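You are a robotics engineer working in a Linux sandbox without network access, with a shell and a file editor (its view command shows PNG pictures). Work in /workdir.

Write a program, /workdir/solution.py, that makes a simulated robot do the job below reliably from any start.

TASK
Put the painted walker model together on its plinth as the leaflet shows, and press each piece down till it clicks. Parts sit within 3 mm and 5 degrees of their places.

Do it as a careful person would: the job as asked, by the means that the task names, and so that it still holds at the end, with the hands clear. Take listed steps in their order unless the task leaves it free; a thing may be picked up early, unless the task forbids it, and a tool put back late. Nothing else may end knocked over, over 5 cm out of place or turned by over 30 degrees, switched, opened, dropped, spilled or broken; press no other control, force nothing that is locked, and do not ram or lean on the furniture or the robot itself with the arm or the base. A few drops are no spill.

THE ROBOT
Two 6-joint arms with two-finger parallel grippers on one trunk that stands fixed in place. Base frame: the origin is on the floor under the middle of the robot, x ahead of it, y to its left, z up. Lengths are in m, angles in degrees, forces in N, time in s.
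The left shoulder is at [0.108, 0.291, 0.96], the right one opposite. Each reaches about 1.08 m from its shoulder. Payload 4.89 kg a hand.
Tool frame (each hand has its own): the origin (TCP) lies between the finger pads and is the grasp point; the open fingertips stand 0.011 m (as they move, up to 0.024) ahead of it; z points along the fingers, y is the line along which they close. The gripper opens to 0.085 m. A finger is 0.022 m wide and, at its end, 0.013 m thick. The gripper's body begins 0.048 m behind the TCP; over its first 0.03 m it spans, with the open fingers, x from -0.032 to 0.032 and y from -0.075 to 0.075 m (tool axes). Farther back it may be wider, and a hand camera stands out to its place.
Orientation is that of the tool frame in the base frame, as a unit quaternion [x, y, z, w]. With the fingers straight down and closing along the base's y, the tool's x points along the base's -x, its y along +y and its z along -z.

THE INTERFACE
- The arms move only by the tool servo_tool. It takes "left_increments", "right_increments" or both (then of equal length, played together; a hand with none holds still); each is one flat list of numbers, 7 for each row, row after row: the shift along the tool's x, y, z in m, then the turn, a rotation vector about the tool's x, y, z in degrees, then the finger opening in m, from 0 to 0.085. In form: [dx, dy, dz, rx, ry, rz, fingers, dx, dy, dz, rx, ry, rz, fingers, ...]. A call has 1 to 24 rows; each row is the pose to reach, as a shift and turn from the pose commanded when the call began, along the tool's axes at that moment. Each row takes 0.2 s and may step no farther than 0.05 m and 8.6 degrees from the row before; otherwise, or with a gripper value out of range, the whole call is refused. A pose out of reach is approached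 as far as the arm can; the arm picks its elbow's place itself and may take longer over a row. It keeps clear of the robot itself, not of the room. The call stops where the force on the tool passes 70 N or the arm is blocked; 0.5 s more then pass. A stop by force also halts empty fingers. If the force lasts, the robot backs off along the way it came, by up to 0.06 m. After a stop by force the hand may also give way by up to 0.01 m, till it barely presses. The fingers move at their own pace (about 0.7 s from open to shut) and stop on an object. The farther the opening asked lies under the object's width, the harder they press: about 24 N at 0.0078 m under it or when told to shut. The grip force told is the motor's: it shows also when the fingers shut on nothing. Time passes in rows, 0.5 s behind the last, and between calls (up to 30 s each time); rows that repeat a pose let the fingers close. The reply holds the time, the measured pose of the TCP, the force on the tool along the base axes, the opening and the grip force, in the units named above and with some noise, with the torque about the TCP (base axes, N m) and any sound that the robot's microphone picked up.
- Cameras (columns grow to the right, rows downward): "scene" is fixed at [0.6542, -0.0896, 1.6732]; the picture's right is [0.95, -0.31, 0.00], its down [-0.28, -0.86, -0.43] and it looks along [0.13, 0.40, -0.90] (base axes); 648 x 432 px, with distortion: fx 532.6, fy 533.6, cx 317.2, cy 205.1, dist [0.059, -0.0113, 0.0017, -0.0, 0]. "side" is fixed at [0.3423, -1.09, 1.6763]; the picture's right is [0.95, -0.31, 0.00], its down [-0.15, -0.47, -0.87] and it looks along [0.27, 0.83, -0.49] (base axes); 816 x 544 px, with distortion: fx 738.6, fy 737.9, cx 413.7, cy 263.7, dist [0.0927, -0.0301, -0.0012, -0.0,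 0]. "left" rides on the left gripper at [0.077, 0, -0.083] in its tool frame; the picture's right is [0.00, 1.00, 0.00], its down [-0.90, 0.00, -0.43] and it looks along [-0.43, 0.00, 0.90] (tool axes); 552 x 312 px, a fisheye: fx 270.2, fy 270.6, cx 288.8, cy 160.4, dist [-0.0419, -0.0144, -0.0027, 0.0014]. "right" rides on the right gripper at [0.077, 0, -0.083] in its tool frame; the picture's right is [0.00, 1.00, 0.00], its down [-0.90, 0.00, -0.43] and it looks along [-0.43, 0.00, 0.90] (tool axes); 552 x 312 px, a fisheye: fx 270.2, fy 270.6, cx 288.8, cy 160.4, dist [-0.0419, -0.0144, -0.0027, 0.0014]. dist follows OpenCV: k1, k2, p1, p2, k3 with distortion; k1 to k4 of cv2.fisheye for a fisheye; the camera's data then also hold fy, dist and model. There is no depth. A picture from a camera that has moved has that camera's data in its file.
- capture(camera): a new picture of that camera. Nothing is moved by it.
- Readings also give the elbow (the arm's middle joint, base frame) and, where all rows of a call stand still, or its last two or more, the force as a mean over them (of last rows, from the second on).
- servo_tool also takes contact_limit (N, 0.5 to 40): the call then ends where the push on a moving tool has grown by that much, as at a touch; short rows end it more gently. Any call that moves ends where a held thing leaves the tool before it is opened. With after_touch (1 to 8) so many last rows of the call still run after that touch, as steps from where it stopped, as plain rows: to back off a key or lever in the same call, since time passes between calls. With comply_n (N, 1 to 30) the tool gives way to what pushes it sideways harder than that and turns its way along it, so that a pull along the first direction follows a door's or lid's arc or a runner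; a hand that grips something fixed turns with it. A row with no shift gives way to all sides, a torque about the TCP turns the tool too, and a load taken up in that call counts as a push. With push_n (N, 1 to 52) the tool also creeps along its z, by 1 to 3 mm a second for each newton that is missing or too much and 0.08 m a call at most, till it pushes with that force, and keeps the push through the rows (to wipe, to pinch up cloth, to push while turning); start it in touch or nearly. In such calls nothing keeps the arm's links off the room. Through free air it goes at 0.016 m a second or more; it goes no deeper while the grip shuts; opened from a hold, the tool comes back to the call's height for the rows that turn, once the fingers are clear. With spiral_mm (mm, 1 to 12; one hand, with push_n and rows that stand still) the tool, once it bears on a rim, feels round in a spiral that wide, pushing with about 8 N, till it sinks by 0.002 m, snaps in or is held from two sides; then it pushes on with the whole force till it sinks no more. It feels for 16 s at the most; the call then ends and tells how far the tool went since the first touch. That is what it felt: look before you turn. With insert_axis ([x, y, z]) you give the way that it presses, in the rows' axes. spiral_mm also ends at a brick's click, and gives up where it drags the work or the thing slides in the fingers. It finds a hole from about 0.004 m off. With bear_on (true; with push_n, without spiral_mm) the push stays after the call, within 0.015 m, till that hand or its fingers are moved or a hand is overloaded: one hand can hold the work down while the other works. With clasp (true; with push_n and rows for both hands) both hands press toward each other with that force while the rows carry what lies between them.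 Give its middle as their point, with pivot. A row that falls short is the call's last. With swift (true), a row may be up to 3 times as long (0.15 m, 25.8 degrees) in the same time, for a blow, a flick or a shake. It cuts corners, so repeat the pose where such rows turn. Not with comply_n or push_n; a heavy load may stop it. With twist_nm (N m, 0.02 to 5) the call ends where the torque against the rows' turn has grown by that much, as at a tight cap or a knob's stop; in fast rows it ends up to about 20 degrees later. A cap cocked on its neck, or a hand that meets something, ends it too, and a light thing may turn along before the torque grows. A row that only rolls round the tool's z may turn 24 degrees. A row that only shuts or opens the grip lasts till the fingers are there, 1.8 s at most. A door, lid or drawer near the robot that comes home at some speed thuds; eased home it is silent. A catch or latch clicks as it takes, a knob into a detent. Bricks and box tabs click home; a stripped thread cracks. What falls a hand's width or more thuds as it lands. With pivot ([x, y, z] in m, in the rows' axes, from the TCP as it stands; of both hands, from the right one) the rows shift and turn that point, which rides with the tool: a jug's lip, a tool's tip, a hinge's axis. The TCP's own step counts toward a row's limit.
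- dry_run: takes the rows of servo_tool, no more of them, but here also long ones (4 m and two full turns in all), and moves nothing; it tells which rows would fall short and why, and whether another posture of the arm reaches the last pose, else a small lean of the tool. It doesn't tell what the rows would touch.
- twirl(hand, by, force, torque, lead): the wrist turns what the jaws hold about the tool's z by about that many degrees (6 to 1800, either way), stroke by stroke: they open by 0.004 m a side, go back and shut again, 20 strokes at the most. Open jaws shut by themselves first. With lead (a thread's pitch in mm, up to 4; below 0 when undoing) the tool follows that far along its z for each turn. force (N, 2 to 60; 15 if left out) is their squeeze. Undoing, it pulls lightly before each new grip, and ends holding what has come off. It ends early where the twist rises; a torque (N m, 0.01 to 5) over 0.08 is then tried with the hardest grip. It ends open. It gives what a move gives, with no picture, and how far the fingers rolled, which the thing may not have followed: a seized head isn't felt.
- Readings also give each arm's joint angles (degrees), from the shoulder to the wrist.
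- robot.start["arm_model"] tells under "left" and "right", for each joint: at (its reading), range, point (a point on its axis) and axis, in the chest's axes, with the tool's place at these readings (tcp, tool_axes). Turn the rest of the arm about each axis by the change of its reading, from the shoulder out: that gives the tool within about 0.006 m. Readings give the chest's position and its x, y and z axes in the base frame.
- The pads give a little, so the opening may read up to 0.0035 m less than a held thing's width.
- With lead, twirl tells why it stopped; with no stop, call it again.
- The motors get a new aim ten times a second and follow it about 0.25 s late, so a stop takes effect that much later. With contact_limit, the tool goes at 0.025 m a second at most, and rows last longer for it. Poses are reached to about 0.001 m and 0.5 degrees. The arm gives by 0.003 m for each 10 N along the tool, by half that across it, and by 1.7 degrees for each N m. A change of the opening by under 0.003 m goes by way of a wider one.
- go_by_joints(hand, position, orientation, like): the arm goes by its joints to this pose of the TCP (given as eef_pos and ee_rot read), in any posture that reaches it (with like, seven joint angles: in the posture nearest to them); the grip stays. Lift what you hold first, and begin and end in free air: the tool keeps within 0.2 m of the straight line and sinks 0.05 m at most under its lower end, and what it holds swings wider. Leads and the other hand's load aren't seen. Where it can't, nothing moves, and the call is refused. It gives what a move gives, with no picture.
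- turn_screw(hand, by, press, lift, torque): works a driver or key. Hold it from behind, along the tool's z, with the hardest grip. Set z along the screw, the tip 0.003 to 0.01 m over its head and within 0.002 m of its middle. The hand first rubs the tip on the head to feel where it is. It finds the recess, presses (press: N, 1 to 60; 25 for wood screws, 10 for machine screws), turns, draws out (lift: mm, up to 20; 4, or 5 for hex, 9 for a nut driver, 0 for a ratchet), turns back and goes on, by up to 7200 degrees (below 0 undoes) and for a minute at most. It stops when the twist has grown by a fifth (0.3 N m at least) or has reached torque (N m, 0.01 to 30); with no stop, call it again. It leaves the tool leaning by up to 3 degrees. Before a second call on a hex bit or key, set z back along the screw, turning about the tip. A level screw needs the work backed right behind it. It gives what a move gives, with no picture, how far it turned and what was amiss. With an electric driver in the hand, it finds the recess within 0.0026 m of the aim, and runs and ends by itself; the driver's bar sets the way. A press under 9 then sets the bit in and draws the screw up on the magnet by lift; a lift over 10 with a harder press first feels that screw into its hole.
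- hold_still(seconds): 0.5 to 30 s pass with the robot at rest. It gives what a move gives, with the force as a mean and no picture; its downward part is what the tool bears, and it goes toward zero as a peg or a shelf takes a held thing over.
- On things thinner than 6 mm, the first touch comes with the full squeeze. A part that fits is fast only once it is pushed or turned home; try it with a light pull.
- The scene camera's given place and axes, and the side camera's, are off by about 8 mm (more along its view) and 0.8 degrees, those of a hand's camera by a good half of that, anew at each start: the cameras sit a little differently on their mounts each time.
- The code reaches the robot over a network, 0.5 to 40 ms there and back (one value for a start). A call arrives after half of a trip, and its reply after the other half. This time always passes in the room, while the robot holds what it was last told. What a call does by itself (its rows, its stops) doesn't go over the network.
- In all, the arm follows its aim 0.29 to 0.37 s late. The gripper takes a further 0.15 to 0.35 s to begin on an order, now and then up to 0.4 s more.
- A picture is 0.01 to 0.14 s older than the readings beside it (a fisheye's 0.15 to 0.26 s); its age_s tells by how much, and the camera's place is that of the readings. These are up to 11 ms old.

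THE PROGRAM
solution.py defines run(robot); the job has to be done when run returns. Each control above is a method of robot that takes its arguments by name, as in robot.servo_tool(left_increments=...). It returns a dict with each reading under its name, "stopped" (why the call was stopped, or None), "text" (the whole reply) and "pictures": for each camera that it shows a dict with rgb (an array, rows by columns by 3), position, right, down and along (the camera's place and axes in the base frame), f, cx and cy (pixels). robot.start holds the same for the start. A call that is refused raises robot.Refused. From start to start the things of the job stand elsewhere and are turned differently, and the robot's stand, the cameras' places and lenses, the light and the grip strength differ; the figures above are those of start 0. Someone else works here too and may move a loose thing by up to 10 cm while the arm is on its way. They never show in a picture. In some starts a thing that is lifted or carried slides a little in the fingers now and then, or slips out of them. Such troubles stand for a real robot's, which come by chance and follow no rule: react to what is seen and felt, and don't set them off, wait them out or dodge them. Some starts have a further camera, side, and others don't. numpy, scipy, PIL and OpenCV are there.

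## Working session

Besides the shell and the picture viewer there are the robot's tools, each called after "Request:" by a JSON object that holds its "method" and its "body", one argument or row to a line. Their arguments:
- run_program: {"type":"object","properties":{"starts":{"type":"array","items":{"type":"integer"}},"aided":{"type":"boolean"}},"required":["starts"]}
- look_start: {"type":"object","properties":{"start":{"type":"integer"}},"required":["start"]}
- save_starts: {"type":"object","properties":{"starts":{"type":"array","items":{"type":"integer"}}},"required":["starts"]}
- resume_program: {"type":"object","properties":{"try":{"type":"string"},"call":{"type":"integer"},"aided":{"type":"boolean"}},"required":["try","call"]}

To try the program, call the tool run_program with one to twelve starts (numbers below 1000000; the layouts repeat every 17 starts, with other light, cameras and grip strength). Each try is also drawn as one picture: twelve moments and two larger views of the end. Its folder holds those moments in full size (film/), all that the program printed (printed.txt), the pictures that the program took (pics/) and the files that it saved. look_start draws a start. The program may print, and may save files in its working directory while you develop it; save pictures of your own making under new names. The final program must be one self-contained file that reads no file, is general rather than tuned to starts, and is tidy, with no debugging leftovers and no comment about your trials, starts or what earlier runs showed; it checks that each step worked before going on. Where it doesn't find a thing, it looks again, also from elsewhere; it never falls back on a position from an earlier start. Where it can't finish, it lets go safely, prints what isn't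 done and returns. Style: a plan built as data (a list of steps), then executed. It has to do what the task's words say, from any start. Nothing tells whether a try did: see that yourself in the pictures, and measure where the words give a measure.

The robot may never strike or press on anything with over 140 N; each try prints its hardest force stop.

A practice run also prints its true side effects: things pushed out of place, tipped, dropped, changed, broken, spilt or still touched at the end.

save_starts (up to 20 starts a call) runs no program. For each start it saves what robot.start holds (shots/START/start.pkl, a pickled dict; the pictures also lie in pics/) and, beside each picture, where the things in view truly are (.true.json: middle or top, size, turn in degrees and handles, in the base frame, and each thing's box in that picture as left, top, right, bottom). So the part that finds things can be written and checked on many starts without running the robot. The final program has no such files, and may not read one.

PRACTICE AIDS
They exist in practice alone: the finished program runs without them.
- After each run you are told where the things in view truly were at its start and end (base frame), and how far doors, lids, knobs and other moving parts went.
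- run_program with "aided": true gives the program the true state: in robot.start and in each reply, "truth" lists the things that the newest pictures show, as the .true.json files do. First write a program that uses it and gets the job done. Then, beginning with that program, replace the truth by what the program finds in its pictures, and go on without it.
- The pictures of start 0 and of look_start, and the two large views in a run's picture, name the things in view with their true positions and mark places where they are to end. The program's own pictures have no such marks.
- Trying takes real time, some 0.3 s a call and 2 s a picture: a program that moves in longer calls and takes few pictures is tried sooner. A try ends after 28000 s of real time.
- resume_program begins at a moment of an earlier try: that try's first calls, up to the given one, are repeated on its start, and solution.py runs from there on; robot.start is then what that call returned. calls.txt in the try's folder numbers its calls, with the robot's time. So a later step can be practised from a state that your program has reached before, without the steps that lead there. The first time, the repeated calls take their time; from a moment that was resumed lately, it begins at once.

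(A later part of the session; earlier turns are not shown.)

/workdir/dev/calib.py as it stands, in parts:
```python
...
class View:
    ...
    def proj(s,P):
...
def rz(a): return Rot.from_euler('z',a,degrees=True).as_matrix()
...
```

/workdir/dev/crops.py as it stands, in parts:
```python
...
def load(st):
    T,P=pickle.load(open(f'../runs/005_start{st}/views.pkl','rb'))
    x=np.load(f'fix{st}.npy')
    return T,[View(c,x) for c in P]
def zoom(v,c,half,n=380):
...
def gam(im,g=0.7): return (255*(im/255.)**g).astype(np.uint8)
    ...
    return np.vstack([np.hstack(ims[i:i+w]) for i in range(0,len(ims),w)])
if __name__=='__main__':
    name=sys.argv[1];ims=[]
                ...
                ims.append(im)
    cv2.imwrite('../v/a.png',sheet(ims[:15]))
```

View /workdir/v/a.png

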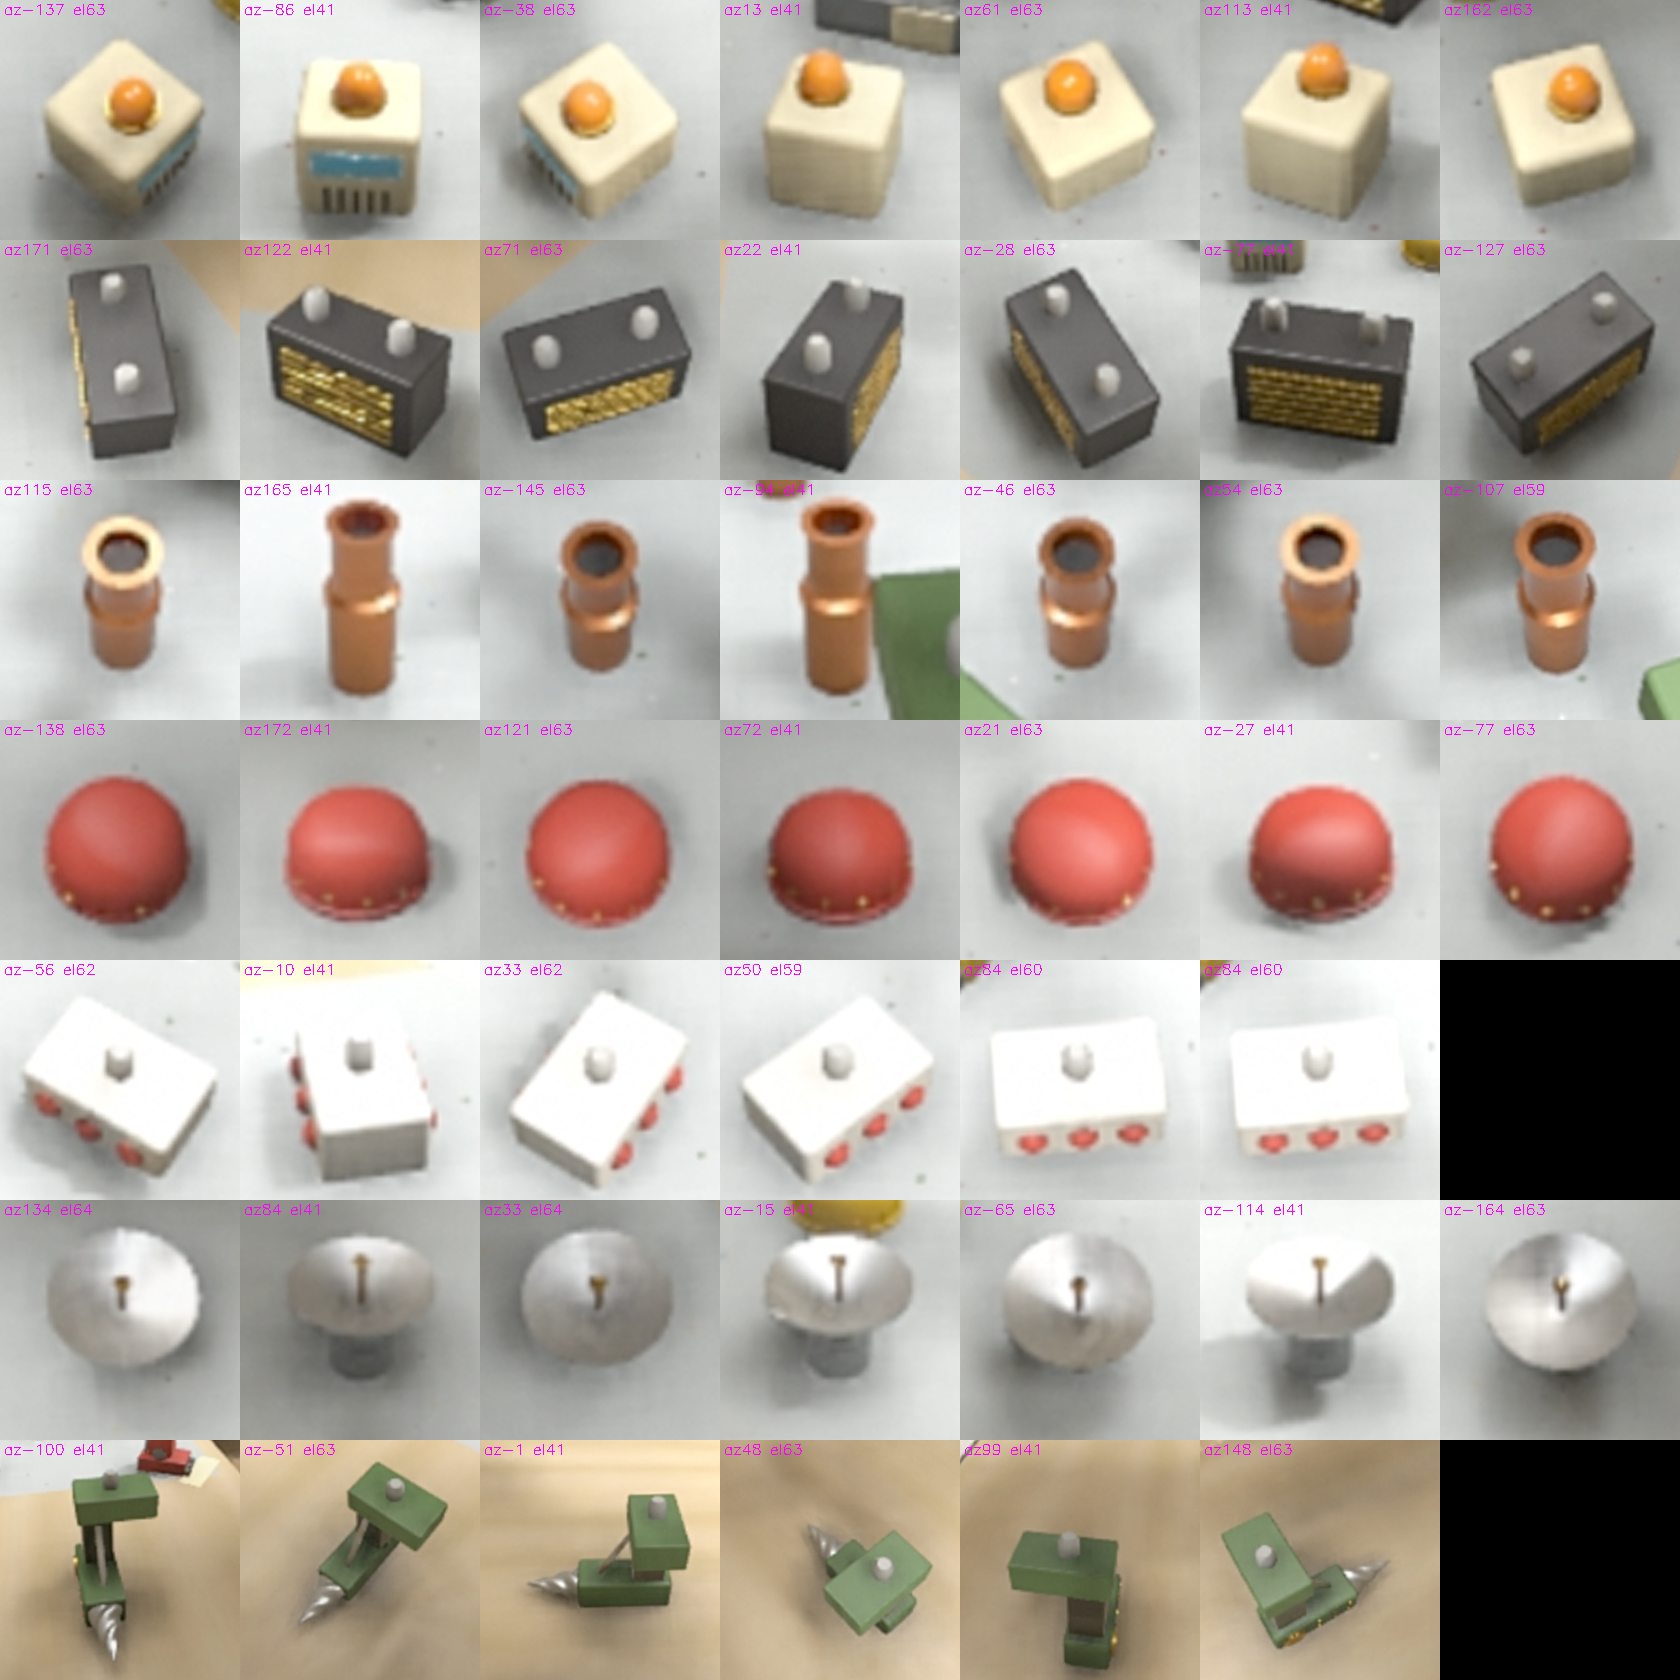

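```bash
cd /workdir/dev; cat > geo.py <<'E'
import numpy as np, cv2
from scipy.spatial.transform import Rotation as Rot
def unit(v): return v/(np.linalg.norm(v,axis=-1,keepdims=True)+1e-12)
def box(m,x0,x1,y0,y1,z0,z1):
    return m,np.array([[[x0,y0,z],[x1,y0,z],[x1,y1,z],[x0,y1,z]] for z in (z0,z1)],float)
def lathe(m,x,y,*prof,n=16):
    a=np.arange(n)*2*np.pi/n;k=2/(1+np.cos(np.pi/n))
    return m,np.array([np.c_[x+k*r*np.cos(a),y+k*r*np.sin(a),z+0*a] for z,r in prof])
def rod(m,a,b,r0,r1=None,n=12):
    a,b=np.array(a,float),np.array(b,float);L=np.linalg.norm(b-a);w=(b-a)/L
    u=unit(np.cross(w,[.1,.2,1] if abs(w[2])<.9 else [1,0,0]));F=np.array([u,np.cross(w,u),w])
    return m,lathe(m,0,0,(0,r0),(L,r0 if r1 is None else r1),n=n)[1]@F+a
def prism(m,z0,z1,*xy):
    return m,np.array([[[x,y,z] for x,y in xy] for z in (z0,z1)],float)
def tab(x,y,z,a,b,h=7,c=1.2,k=2.5):
    return 'stud',np.array([[[x-p,y-q,t],[x+p,y-q,t],[x+p,y+q,t],[x-p,y+q,t]] for t,p,q in((z,a,b),(z+h-k,a,b),(z+h,a-c,b-c))],float)
def pin(x,y,z,r=3,h=7,c=1.,k=2.5): return lathe('stud',x,y,(z,r),(z+h-k,r),(z+h,r-c),n=10)
class Shape:
    def __init__(s,solids):
        s.mats=[m for m,_ in solids];V=[];N=[];D=[];E=[];s.first=[];own=[]
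        for k,(m,r) in enumerate(solids):
            r=r/1000;L,n,_=r.shape;f0=len(N);v0=len(V);s.first.append(f0);c=r.mean((0,1));V+=list(r.reshape(-1,3))
            polys=[r[0],r[-1]]+[np.array([r[l,i],r[l,(i+1)%n],r[l+1,(i+1)%n],r[l+1,i]]) for l in range(L-1) for i in range(n)]
            for p in polys:
                nn=unit(np.cross(p-p.mean(0),np.roll(p,-1,0)-p.mean(0)).sum(0));nn*=np.sign(nn@(p.mean(0)-c));N.append(nn);D.append(nn@p.mean(0));own.append(k)
            side=lambda l,i:f0+(0 if l<0 else 1 if l==L-1 else 2+l*n+i%n)
            for l in range(L):
                for i in range(n):
                    E.append((v0+l*n+i,v0+l*n+(i+1)%n,side(l-1,i),side(l,i)))
                    if l<L-1:E.append((v0+l*n+i,v0+l*n+n+i,side(l,i-1),side(l,i)))
        s.V=np.array(V);s.N=np.array(N);s.D=np.array(D);s.own=np.array(own);E=np.array(E)
        ln=np.linalg.norm(s.V[E[:,1]]-s.V[E[:,0]],axis=1);cnt=np.maximum(1,np.round(ln/0.002)).astype(int)
        s.E=np.repeat(E,cnt,0);s.t=np.concatenate([(np.arange(c)+.5)/c for c in cnt]);s.w=np.repeat(ln/cnt/0.002,cnt)
        s.P=s.points(s.V);s.T=unit(s.V[s.E[:,1]]-s.V[s.E[:,0]])
    def points(s,V): return V[s.E[:,0]]*(1-s.t[:,None])+V[s.E[:,1]]*s.t[:,None]
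    def cast(s,o,d):
        den=(d@s.N.T).astype(np.float32);den[den==0]=1e-9;t=(s.D-s.N@o).astype(np.float32)/den
        tin=np.where(den<0,t,-9);a=np.maximum.reduceat(tin,s.first,1);b=np.minimum.reduceat(np.where(den>0,t,9),s.first,1)
        a=np.where((a<b)&(a>0),a,9);k=a.argmin(1);dist=a[np.arange(len(d)),k]
        f=np.where(s.own==k[:,None],tin,-99).argmax(1)
        return dist,np.where(dist<9,f,-1)
    def edges(s,o,gap=0.0006):
        d=s.P-o;f0=(s.N[s.E[:,2]]*d).sum(1)<0;f1=(s.N[s.E[:,3]]*d).sum(1)<0
        sharp=(s.N[s.E[:,2]]*s.N[s.E[:,3]]).sum(1)<0.6
        i=np.flatnonzero((f0!=f1)|(f0&sharp));L=np.linalg.norm(d[i],axis=1)
        ok=s.cast(o,unit(d[i]))[0]>L-0.0004;i=i[ok]
        n=np.cross(unit(d[i]),s.T[i]);w=np.linalg.norm(n,axis=1)*s.w[i];n=unit(n)
        (ta,fa),(tb,fb)=s.cast(o,unit(d[i]+gap*n)),s.cast(o,unit(d[i]-gap*n))
        M=np.array(s.mats+['']);own=np.r_[s.own,-1];ma,mb=M[own[fa]],M[own[fb]]
        same=ma==mb
        keep=~(same&(((s.N[fa]*s.N[fb]).sum(1)>0.6)|(fa<0)))
        w=w*np.where(same,0.5,1)
        return i[keep],n[keep],w[keep],ma[keep],mb[keep]
def measure(v,P,n,T,reach):
    """P,n,T world; returns pixel normal, offset to best edge, strength"""
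    uv=v.proj(P);t=unit(v.proj(P+T*1e-4)-uv);nn=np.c_[-t[:,1],t[:,0]]
    nn*=np.sign(((v.proj(P+n*1e-4)-uv)*nn).sum(1))[:,None]
    s=np.arange(-reach-1,reach+1.01,0.5)
    g=(uv[:,None]+s[None,:,None]*nn[:,None]).astype(np.float32)
    if not hasattr(v,'img'): v.img=cv2.GaussianBlur(v.rgb.astype(np.float32),(0,0),0.6)
    pr=sum(cv2.remap(v.img,*(g+(k*t[:,None]).astype(np.float32)).transpose(2,0,1),cv2.INTER_CUBIC) for k in(-1,0,1))/3
    G=np.linalg.norm(pr[:,2:]-pr[:,:-2],axis=2);s=s[1:-1]
    pk=(G[:,1:-1]>=G[:,2:])&(G[:,1:-1]>G[:,:-2])
    sc=np.where(pk,np.sqrt(G[:,1:-1])*np.exp(-0.5*(s[1:-1]/(0.6*reach))**2),0);j=sc.argmax(1)+1;r=np.arange(len(G))
    a,b,c=G[r,j-1],G[r,j],G[r,j+1]
    off=s[j]+0.25*(a-c)/np.minimum(a-2*b+c,-1e-6)
    ok=sc.max(1)>0
    return uv,nn,np.where(ok,off,0),np.where(ok,b,0)
E
cat > models.py <<'E'
from geo import *
def leg(p,m):
    y=p['y']
    return [box(m,-p['fx'],p['fx'],p['fy0'],p['fy1'],0,p['fz'])]+[box('iron',x-p['tw'],x+p['tw'],p['ty'],p['fy0'],p['tz0'],p['tz']) for x in(-p['tx'],0,p['tx'])]+[
     box(m,-p['sx'],p['sx'],y-p['sy'],y+p['sy'],p['fz'],p['sz']),box('iron',-p['hx'],p['hx'],y-p['hy'],y+p['hy'],p['sz'],p['hz']),
     rod('steel',(-p['kx'],y,p['kz']),(p['kx'],y,p['kz']),p['kr']),rod('iron',(-p['ax'],y,p['az']),(p['ax'],y,p['az']),p['ar']),
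     (m,np.array([[[-p['gx'],a,z],[p['gx'],a,z],[p['gx'],a+p['gt'],z],[-p['gx'],a+p['gt'],z]] for a,z in((p['gy0'],p['gz0']),(p['gy1'],p['gz1']))])),
     tab(0,y,p['hz'],p['a'],p['b'],p['h'])]+[rod('steel',(x,p['py0'],p['fz']),(x,p['py1'],p['pz']),p['pr'],n=6) for x in(-p['px'],p['px'])]
def hip(p):
    return [box('iron',-p['x'],p['x'],-p['y'],p['y'],0,p['z']),lathe('steel',0,0,(p['z'],p['r']),(p['z2'],p['r'])),tab(0,0,p['z2'],p['a'],p['b'],p['h']),
      box('cream',-p['cx'],p['cx'],-p['cy'],p['cy'],p['cz0'],p['cz1']),rod('brass',(-p['bx'],0,p['bz']),(p['bx'],0,p['bz']),p['br'])]
def torso(p):
    y=p['yc']
    return [box('green',-p['x'],p['x'],y-p['y'],y+p['y'],0,p['z']),tab(0,y,p['z'],p['a'],p['b'],p['h']),
      box('iron',-p['fx'],p['fx'],y-p['fy'],y-p['y'],p['fz0'],p['fz']),tab(0,y-p['fs'],p['fz'],p['fa'],p['fb'],p['fh']),
      box('iron',-p['bx'],p['bx'],y+p['y'],y+p['by'],p['bz0'],p['bz']),tab(0,y+p['bs'],p['bz'],p['ba'],p['bb'],p['bh']),
      box('iron',-p['sx'],-p['x'],y-p['sy'],y+p['sy'],p['sz0'],p['sz']),tab(-p['ls'],y,p['sz'],p['la'],p['lb'],p['sh']),
      box('iron',p['x'],p['sx'],y-p['sy'],y+p['sy'],p['sz0'],p['sz']),tab(p['rs'],y,p['sz'],p['ra'],p['rb'],p['sh']),
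      box('red',-p['t1'],-p['t0'],y-p['y']-.4,y-p['y'],p['tz0'],p['tz1']),box('yellow',p['t0'],p['t1'],y-p['y']-.4,y-p['y'],p['tz0'],p['tz1'])]
def arm(p,s):
    y=p['y'];x=s*p['x']
    X=lambda a,b:sorted((s*a,s*b))
    S=[box('green',*X(p['s0'],p['s1']),y-p['sy'],y+p['sy'],p['sz0'],p['sz']),pin(s*p['px'],y,p['sz'],p['pr'],p['ph']),
      box('iron',x-p['ux'],x+p['ux'],y-p['uy'],y+p['uy'],p['fz'],p['sz0']),box('green',x-p['fx'],x+p['fx'],p['fy0'],p['fy1'],0,p['fz']),
      rod('steel',(x,p['ry0'],p['fz']),(x,p['ry1'],p['sz0']),1.2,n=6),rod('brass',(x+s*p['fx'],p['by'],p['bz']),(x+s*p['bx'],p['by'],p['bz']),p['br'])]
    if s<0: S.append(rod('steel',(x,p['fy0'],p['dz']),(x,p['dy'],p['dz']),p['dr'],0.3))
    else:
        for k in(-1,1):
            S.append(prism('steel',p['cz0'],p['cz1'],(x+k*p['c0'],p['fy0']),(x+k*p['c1'],p['fy0']),(x+k*p['c3'],p['cy1']),(x+k*p['c2'],p['cy1'])))
            S.append(prism('steel',p['cz0'],p['cz1'],(x+k*p['c2'],p['cy1']),(x+k*p['c3'],p['cy1']),(x+k*(p['c4']+1),p['cy2']),(x+k*p['c4'],p['cy2'])))
    return S
def cockpit(p):
    return [box('cream',-p['x'],p['x'],p['y0'],p['y1'],0,p['z']),lathe('orange',0,p['by'],(p['z'],p['br']),(p['bz']-4,p['br']*.95),(p['bz']-1.3,p['br']*.62),(p['bz'],1),n=12),
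      box('blue',-p['wx'],p['wx'],p['y0']-p['wt'],p['y0'],p['wz0'],p['wz1'])]
def engine(p):
    return [box('black',-p['x'],p['x'],-p['y'],p['y'],0,p['z']),box('brass',-p['gx'],p['gx'],-p['gy'],p['gy'],p['gz0'],p['gz1']),pin(-p['px'],0,p['z'],p['pr'],p['ph']),pin(p['px'],0,p['z'],p['pr'],p['ph'])]
def pipe(p):
    return [lathe('copper',0,0,(0,p['r0']),(p['z0'],p['r0'])),lathe('copper',0,0,(p['z0'],p['r3']),(p['z0']+1.5,p['r1'])),lathe('copper',0,0,(p['z0']+1.5,p['r1']),(p['z1'],p['r1'])),lathe('copper',0,0,(p['z1'],p['r1']),(p['z2'],p['r2'])),lathe('black',0,0,(p['z2'],p['r4']),(p['z2']+.1,p['r4']))]
def dome(p,m): return [lathe(m,0,0,(0,p['r0']),(2,p['r0']),(8,p['r1']),(12,p['r2']),(14.7,p['r3']),(p['z'],3),n=20)]
def pod(p):
    return [box('white',-p['x'],p['x'],-p['y'],p['y'],0,p['z']),pin(0,0,p['z'],p['pr'],p['ph'])]+[rod('red',(x,-p['ly'],p['lz']),(x,p['ly'],p['lz']),p['lr'],n=8) for x in(-p['lx'],0,p['lx'])]
def dish(p):
    return [lathe('iron',0,0,(0,p['r0']),(p['z0'],p['r0'])),lathe('steel',0,0,(p['z0'],p['r1']),(p['z1'],p['r2']),n=20),lathe('brass',0,0,(p['z1'],.7),(p['z2'],p['r3']),n=6)]
def plinth(p):
    c,s=np.cos(np.radians(p['ca'])),np.sin(np.radians(p['ca']))
    return [box('brown',-p['x'],p['x'],-p['y'],p['y'],0,p['z']),box('sand',-p['sx'],p['sx'],-p['sy'],p['sy'],p['z'],p['sz']),
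      tab(p['lx'],p['ly'],p['sz'],p['la'],p['lb'],p['h']),tab(p['rx'],p['ry'],p['sz'],p['ra'],p['rb'],p['h']),
      lathe('blue',p['bx'],p['by'],(p['sz'],p['br']),(p['bz'],p['br'])),
      prism('copper',p['sz'],p['cz'],*[(p['cx']+p['cw']*(c*a-s*b),p['cy']+p['cw']*(s*a+c*b)) for a,b in((-1,-1),(1,-1),(1,1),(-1,1))])]
LEG=dict(y=4,fx=12,fy0=-14,fy1=17.5,fz=9,tw=2.5,tx=8,ty=-17.5,tz0=.5,tz=4.5,sx=8.5,sy=8,sz=37,hx=7.5,hy=7.5,hz=58,kx=9.5,kz=39,kr=6.5,ax=9.3,az=13,ar=4,gx=8,gt=3,gy0=-7,gy1=-8.5,gz0=32,gz1=46,a=4.5,b=4.5,h=7,py0=14.5,py1=13,pz=34,pr=1.3,px=4.5)
ARM=dict(y=22,x=9,s0=-18.5,s1=17,sy=10,sz0=40,sz=52,px=1,pr=3,ph=7,ux=6,uy=6,fz=15,fx=8,fy0=-11,fy1=31,ry0=-3,ry1=15,by=22,bz=8,bx=9.5,br=5)
M={'yellow leg':(lambda p:leg(p,'yellow'),LEG),'red leg':(lambda p:leg(p,'red'),LEG),
 'hip block':(hip,dict(x=28.5,y=10,z=14,r=10,z2=18,a=7,b=4.5,h=7,cx=8,cy=11,cz0=1,cz1=13,bx=30,bz=7,br=5)),
 'green torso':(torso,dict(yc=0,x=23,y=17,z=38,a=8,b=4,h=7,fx=13,fy=39.5,fz0=0,fz=5,fs=29,fa=5.5,fb=3,fh=7,bx=20,by=39.5,bz0=0,bz=5,bs=28,ba=10,bb=2.5,bh=7,sx=41,sy=9,sz0=14,sz=22,ls=32,rs=32,la=3,lb=5,ra=4.5,rb=3.5,sh=7,t0=14,t1=18,tz0=5,tz1=35)),
 'claw arm':(lambda p:arm(p,1),dict(ARM,c0=3,c1=7,c2=5.5,c3=10,c4=2.5,cy1=-23,cy2=-32.5,cz0=3,cz1=11)),
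 'drill arm':(lambda p:arm(p,-1),dict(ARM,y=23,fy0=-10,fy1=32,by=23,dz=7.5,dy=-33.5,dr=7)),
 'cream cockpit':(cockpit,dict(x=12.5,y0=-12,y1=12.5,z=23,by=-2,br=4.7,bz=32,wx=9,wt=.5,wz0=13,wz1=19)),
 'black engine':(engine,dict(x=21,y=9.5,z=26,gx=16,gy=10.5,gz0=4,gz1=22,px=12,pr=3,ph=7)),
 'copper exhaust pipe':(pipe,dict(r0=6.5,z0=22,r3=7,r1=5,z1=35,z2=38,r2=6.2,r4=4)),
 'red shoulder dome':(lambda p:dome(p,'red'),dict(r0=14,r1=12.7,r2=10,r3=6.5,z=16)),
 'yellow shoulder dome':(lambda p:dome(p,'yellow'),dict(r0=14,r1=12.7,r2=10,r3=6.5,z=16)),
 'white signal pod':(pod,dict(x=17,y=10,z=16,pr=3,ph=7,lx=10.5,ly=11,lz=8,lr=3)),
 'radar dish':(dish,dict(r0=6.5,z0=12,r1=4,z1=19,r2=14,z2=26,r3=1.3)),
 'walker plinth':(plinth,dict(x=75,y=60,z=19,sx=71,sy=56,sz=21.4,lx=-20,ly=0,la=3,lb=6,rx=20,ry=0,ra=6,rb=3,h=7,bx=60,by=-45,br=9.5,bz=47,cx=-58,cy=-44,cw=9,cz=39,ca=12)),
}
E
cat > fitm.py <<'E'
from crops import *
from geo import *
from models import M
import json,os
def views_of(name,sts=(11,16)):
    out=[]
    for st in sts:
        T,V=load(st)
        for t in T:
            if t['name']!=name: continue
            if name=='black engine' and st==16: t=dict(t,centre=[0.778,0.134,0.756],yaw=-136)
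            c=np.array(t['centre']);vs=[]
            for v in V:
                uv=v.proj(c);d=np.linalg.norm(v.p-c)
                if name=='walker plinth':
                    if v.c['name']=='cal' and v is not V[0]: vs.append(v)
                elif d<0.175 and 40<uv[1]<200 and 150<uv[0]<420 and (name!='black engine' or st==11 or V.index(v)>45): vs.append(v)
            out.append((np.array([c[0],c[1],np.radians(t['yaw'])]),vs))
    return out
def pose(q): return rz(np.degrees(q[2])),np.array([q[0],q[1],0.74])
def fit(name,p0=None,free=True,reaches=(4,4,3,3,2.5,2,2,2,2,2)):
    f,p=M[name];p=dict(p0 or p);keys=list(p);G=views_of(name);Q=np.array([g[0] for g in G]);Q0=Q.copy();x0=np.array([p[k] for k in keys],float);x=x0.copy()
    verts=lambda x:np.concatenate([r.reshape(-1,3) for _,r in f(dict(zip(keys,x)))])/1000
    for it,reach in enumerate(reaches):
        S=Shape(f(dict(zip(keys,x))));dP=np.array([(S.points(verts(x+np.eye(len(x))[k]*.01))-S.P)/.01 for k in range(len(x))])
        A=[];b=[];W=[]
        for gi,(_,vs) in enumerate(G):
            R,t=pose(Q[gi])
            for v in vs:
                i,n,w,_,_=S.edges((v.p-t)@R);P=S.P[i]@R.T+t
                uv,nn,off,g=measure(v,P,n@R.T,S.T[i]@R.T,reach)
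                J=np.stack([((v.proj(P+e*1e-5)-uv)*nn).sum(1)/1e-5 for e in np.eye(3)],1)
                a=np.zeros((len(i),len(x)+Q.size));a[:,:len(x)]=np.einsum('kic,ic->ik',dP[:,i]@R.T,J)
                o=len(x)+3*gi;a[:,o:o+2]=J[:,:2]/1000;a[:,o+2]=(np.cross([0,0,1],P-t)*J).sum(1)*np.radians(1)
                A.append(a);b.append(off);W.append(w*np.minimum(g/20,1))
        A=np.vstack(A);b=np.concatenate(b);W=np.concatenate(W);d=np.zeros(A.shape[1])
        pr=np.r_[np.full(len(x),1. if free and it>0 else 1e6),np.tile([20,20,1],len(Q))]
        cur=np.r_[x-x0,((Q-Q0)*[1000,1000,57.3]).ravel()]
        for _ in range(4):
            w=W/(1+((b-A@d)/(reach/4))**2);H=A.T@(A*w[:,None])+np.diag(pr);d=np.linalg.solve(H,A.T@(w*b)-pr*cur)
        x+=d[:len(x)];Q+=d[len(x):].reshape(-1,3)/[1000,1000,57.3]
    print(name,[len(g[1]) for g in G],'mad %.2f'%np.median(np.abs(b[W>.3])),((Q-Q0)*[1000,1000,57.3]).round(1).tolist())
    p=dict(zip(keys,x.round(1).tolist()));print('  ',' '.join(f'{k}={v}' for k,v in p.items()))
    return p,Q,G
def overlay(name,p,Q,G,n=310,cnt=6):
    S=Shape(M[name][0](p));ims=[];L=[(q,v) for q,g in zip(Q,G) for v in g[1] if v.c['name'] in(name,'cal')]
    for q,v in [L[k] for k in np.linspace(0,len(L)-1,cnt).astype(int)]:
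        R,t=pose(q);im,pr=zoom(v,t+[0,0,S.V[:,2].max()/2],np.linalg.norm(np.ptp(S.V,axis=0))*.47,n);im=gam(im)
        i=S.edges((v.p-t)@R)[0]
        for u in pr(S.P[i]@R.T+t): cv2.circle(im,tuple((u*8).round().astype(int)),8,(255,0,255),-1,cv2.LINE_AA,3)
        ims.append(im)
    return np.hstack(ims)
if __name__=='__main__':
    rows=[];F=json.load(open('fitted.json')) if os.path.exists('fitted.json') else {}
    for name in M:
        if any(a in name for a in sys.argv[1:]):
            p,Q,G=fit(name);F[name]=dict(p=p,Q=Q.tolist());rows.append(overlay(name,p,Q,G))
    json.dump(F,open('fitted.json','w'));cv2.imwrite('../v/a.png',np.vstack(rows))
E
time python3 fitm.py leg hip torso
```

```text
yellow leg [12, 12] mad 0.51 [[-0.4, 0.7, 0.3], [-0.2, -0.4, 0.4]]
   y=3.2 fx=11.6 fy0=-17.1 fy1=17.1 fz=9.9 tw=2.8 tx=8.6 ty=-17.5 tz0=0.8 tz=6.0 sx=8.7 sy=8.7 sz=37.2 hx=6.7 hy=6.8 hz=57.2 kx=9.3 kz=40.4 kr=6.6 ax=8.7 az=12.8 ar=5.4 gx=7.2 gt=3.4 gy0=-8.7 gy1=-9.3 gz0=32.5 gz1=47.7 a=3.9 b=3.9 h=7.4 py0=13.4 py1=11.6 pz=33.3 pr=1.3 px=4.5
red leg [9, 9] mad 0.49 [[0.2, 0.4, 0.2], [-0.1, -0.7, 0.2]]
   y=3.0 fx=11.6 fy0=-15.8 fy1=16.6 fz=9.9 tw=2.9 tx=9.0 ty=-17.4 tz0=1.0 tz=5.0 sx=8.5 sy=8.6 sz=36.9 hx=6.6 hy=6.8 hz=57.0 kx=9.3 kz=40.2 kr=6.8 ax=9.3 az=12.8 ar=5.2 gx=7.3 gt=2.8 gy0=-9.3 gy1=-9.4 gz0=33.0 gz1=47.7 a=4.0 b=3.9 h=7.4 py0=14.1 py1=12.5 pz=34.0 pr=0.0 px=3.7
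hip block [7, 1] mad 0.43 [[-0.3, 0.1, 0.4], [-1.0, -0.2, 0.0]]
   x=29.6 y=10.8 z=12.8 r=10.5 z2=17.4 a=6.9 b=4.4 h=7.0 cx=7.8 cy=11.0 cz0=-1.1 cz1=12.4 bx=29.8 bz=6.7 br=5.2Traceback (most recent call last):
  File "/workdir/dev/fitm.py", line 57, in <module>
    p,Q,G=fit(name);F[name]=dict(p=p,Q=Q.tolist());rows.append(overlay(name,p,Q,G))
                                                               ~~~~~~~^^^^^^^^^^^^
  File "/workdir/dev/fitm.py", line 47, in overlay
    for q,v in [L[k] for k in np.linspace(0,len(L)-1,cnt).astype(int)]:
                ~^^^
IndexError: list index out of range

real	0m9.827s
user	0m11.270s
sys	0m0.593s
```

View /workdir/v/a.png

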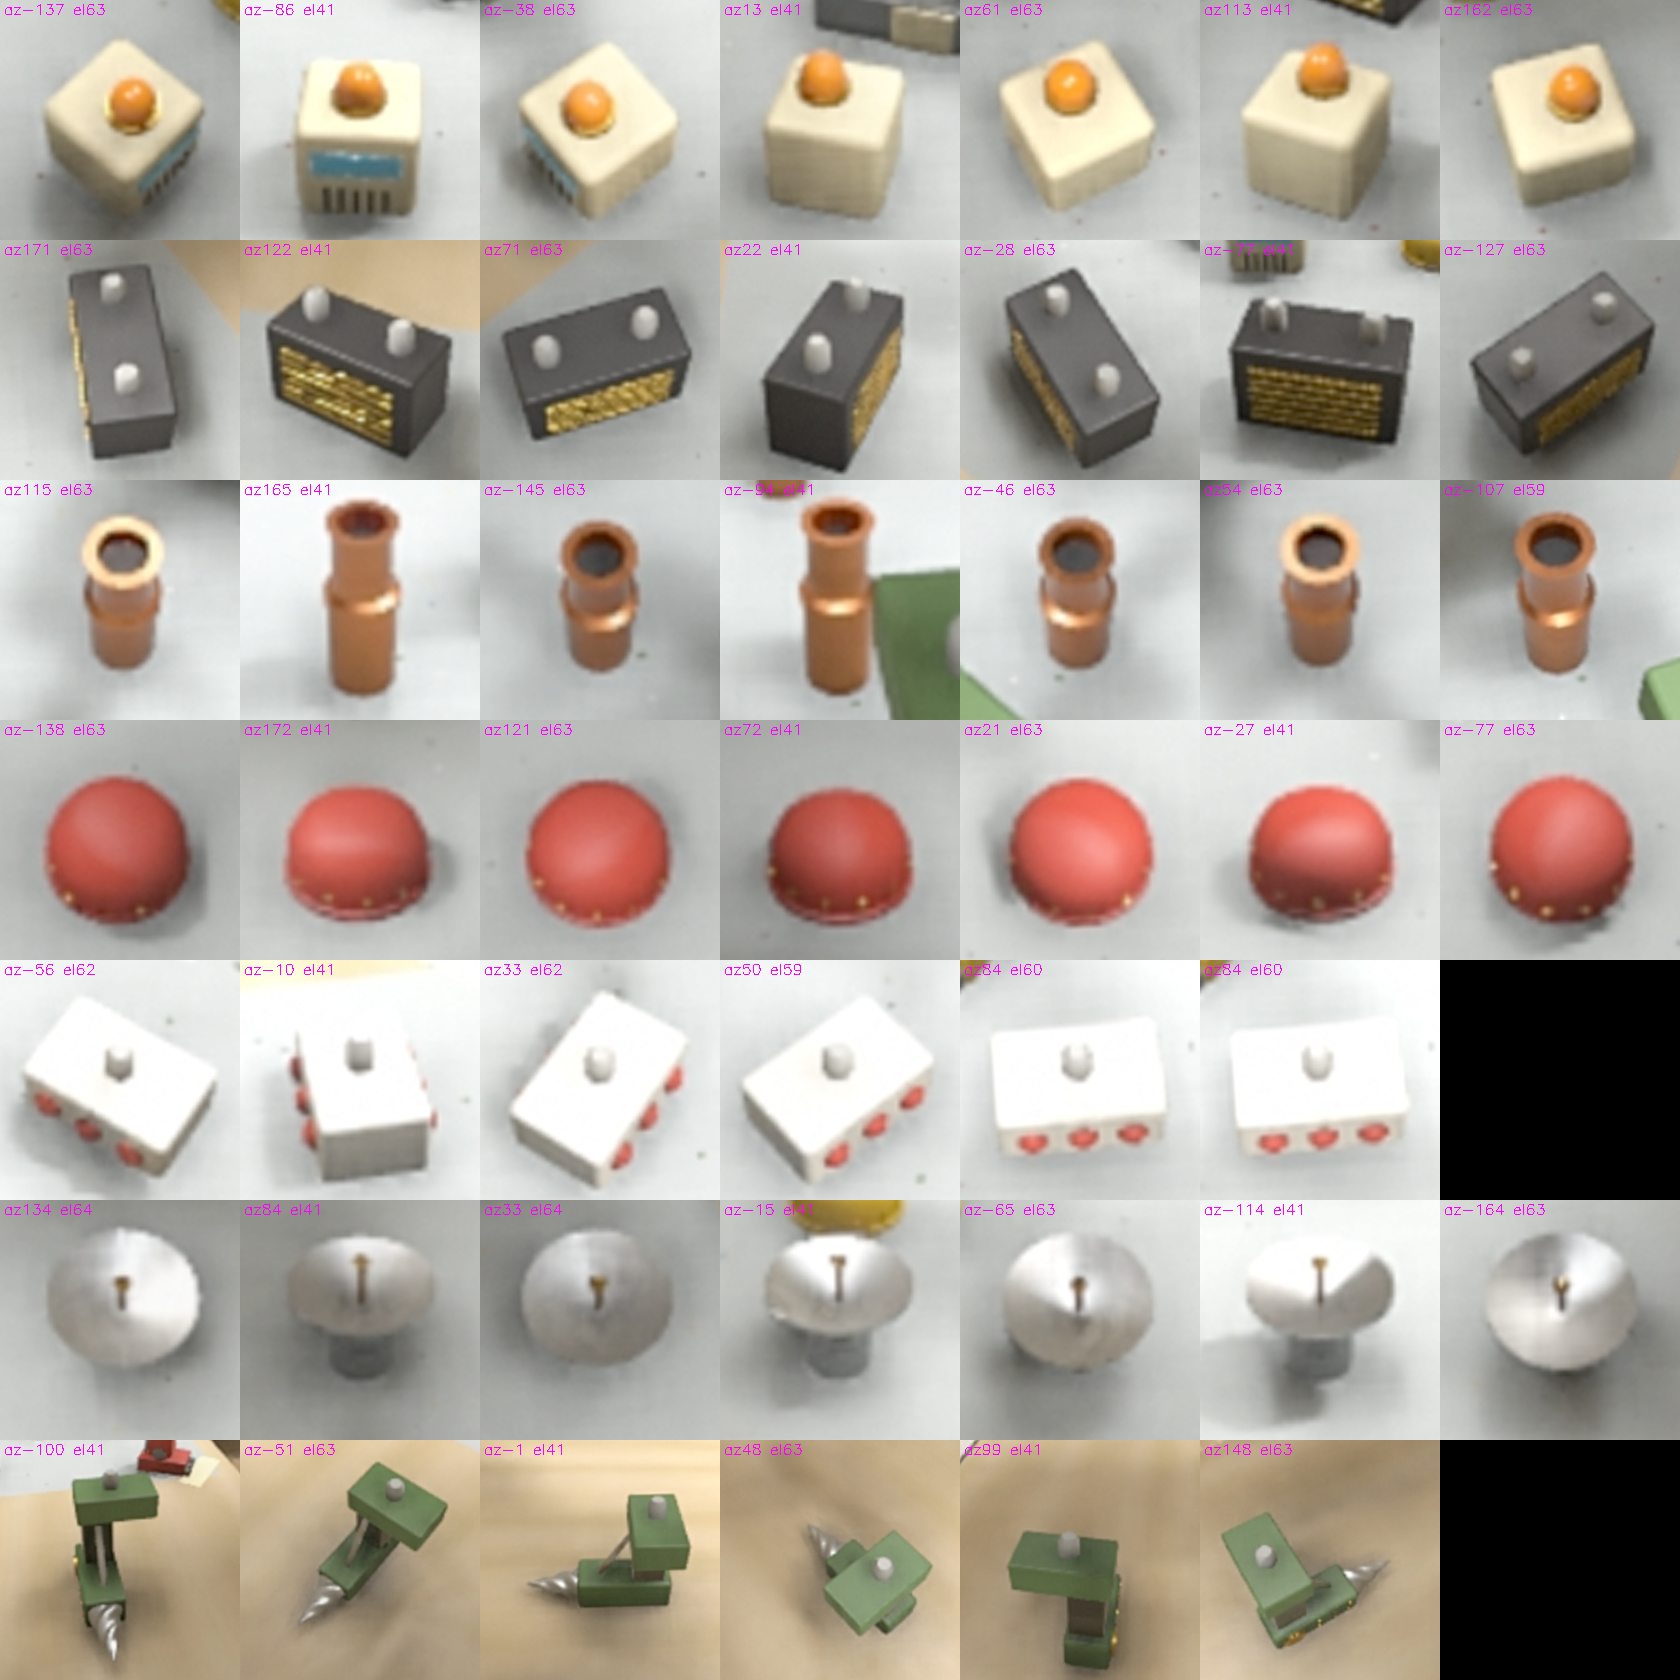

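```bash
cd /workdir/dev; sed -i 's/d<0.175/d<0.19/' fitm.py; python3 - <<'E'
s=open('models.py').read()
s=s.replace("y=4,fx=12,fy0=-14,fy1=17.5,fz=9,tw=2.5,tx=8,ty=-17.5,tz0=.5,tz=4.5,sx=8.5,sy=8,sz=37,hx=7.5,hy=7.5,hz=58,kx=9.5,kz=39,kr=6.5,ax=9.3,az=13,ar=4,gx=8,gt=3,gy0=-7,gy1=-8.5,gz0=32,gz1=46,a=4.5,b=4.5,h=7,py0=14.5,py1=13",
"y=3,fx=12,fy0=-17.2,fy1=17.2,fz=10,tw=2.5,tx=8,ty=-21.5,tz0=.5,tz=5,sx=8.7,sy=8.7,sz=37,hx=7,hy=7,hz=57.3,kx=9.5,kz=40,kr=6.7,ax=9.5,az=13,ar=5,gx=7.5,gt=3,gy0=-8.5,gy1=-9.5,gz0=32.5,gz1=47.7,a=4,b=4,h=7.4,py0=14,py1=12.5")
s=s.replace("x=28.5,y=10,z=14,r=10,z2=18,a=7,b=4.5,h=7,cx=8,cy=11,cz0=1,cz1=13,bx=30,bz=7,br=5","x=30,y=11,z=13,r=10.5,z2=17.5,a=7,b=4.5,h=7,cx=8,cy=12.5,cz0=1,cz1=12,bx=31.5,bz=6.7,br=5")
s=s.replace("bx=9.5,br=5)","bx=9.5,br=5)").replace("x=21,y=9.5,z=26,gx=16,gy=10.5","x=21,y=10.5,z=26,gx=16,gy=11.5").replace("x=17,y=10,z=16,pr=3,ph=7,lx=10.5,ly=11","x=17,y=11,z=16,pr=3,ph=7,lx=10.5,ly=12.5").replace("y0=-12,y1=12.5","y0=-12.5,y1=12.5")
open('models.py','w').write(s)
E
time python3 fitm.py "yellow leg" hip torso arm
```

```text
yellow leg [13, 13] mad 0.49 [[-0.3, 0.6, 0.4], [-0.1, -0.6, 0.6]]
   y=3.1 fx=11.6 fy0=-17.4 fy1=16.9 fz=10.0 tw=2.6 tx=8.0 ty=-21.5 tz0=0.5 tz=5.1 sx=8.0 sy=8.9 sz=38.3 hx=6.7 hy=6.7 hz=57.2 kx=9.3 kz=40.4 kr=6.7 ax=8.8 az=13.0 ar=5.4 gx=7.2 gt=3.4 gy0=-9.0 gy1=-9.5 gz0=32.8 gz1=47.7 a=3.9 b=3.9 h=7.4 py0=13.1 py1=11.3 pz=33.0 pr=1.4 px=4.5
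hip block [15, 8] mad 0.40 [[-0.3, 0.0, 0.4], [-0.9, -0.2, 0.1]]
   x=29.5 y=10.7 z=13.0 r=10.5 z2=17.5 a=6.9 b=4.4 h=7.0 cx=7.7 cy=12.4 cz0=0.5 cz1=12.0 bx=31.2 bz=6.5 br=5.3
green torso [8, 7] mad 0.40 [[0.0, 1.0, -0.3], [-0.7, -0.3, 0.3]]
   yc=0.3 x=22.3 y=16.5 z=36.9 a=7.9 b=3.9 h=7.8 fx=12.9 fy=39.8 fz0=0.6 fz=5.0 fs=29.7 fa=5.9 fb=3.4 fh=7.8 bx=19.2 by=39.0 bz0=1.2 bz=4.4 bs=29.0 ba=9.8 bb=2.8 bh=8.6 sx=40.5 sy=8.6 sz0=14.0 sz=21.5 ls=32.8 rs=32.7 la=3.0 lb=5.4 ra=4.4 rb=3.4 sh=7.2 t0=13.0 t1=16.9 tz0=3.8 tz1=35.7
claw arm [15, 7] mad 0.42 [[-0.4, 0.2, 0.4], [0.1, -0.6, 0.7]]
   y=21.3 x=8.3 s0=-18.4 s1=16.0 sy=9.7 sz0=40.1 sz=50.9 px=0.3 pr=3.3 ph=7.5 ux=5.6 uy=6.4 fz=14.9 fx=8.9 fy0=-10.5 fy1=31.7 ry0=-3.7 ry1=14.4 by=23.3 bz=7.8 bx=10.7 br=5.3 c0=3.2 c1=8.7 c2=6.2 c3=10.8 c4=2.8 cy1=-22.3 cy2=-31.7 cz0=3.9 cz1=11.2
drill arm [6, 10] mad 0.49 [[-0.3, 0.0, -0.5], [-0.2, -0.0, 0.1]]
   y=21.6 x=8.5 s0=-18.0 s1=16.3 sy=9.7 sz0=40.1 sz=50.9 px=0.6 pr=3.3 ph=7.4 ux=5.5 uy=6.6 fz=14.7 fx=9.0 fy0=-10.0 fy1=32.2 ry0=-2.7 ry1=13.3 by=23.7 bz=7.6 bx=10.6 br=5.3 dz=7.7 dy=-34.1 dr=7.2
real	0m17.037s
user	0m22.290s
sys	0m0.605s
```

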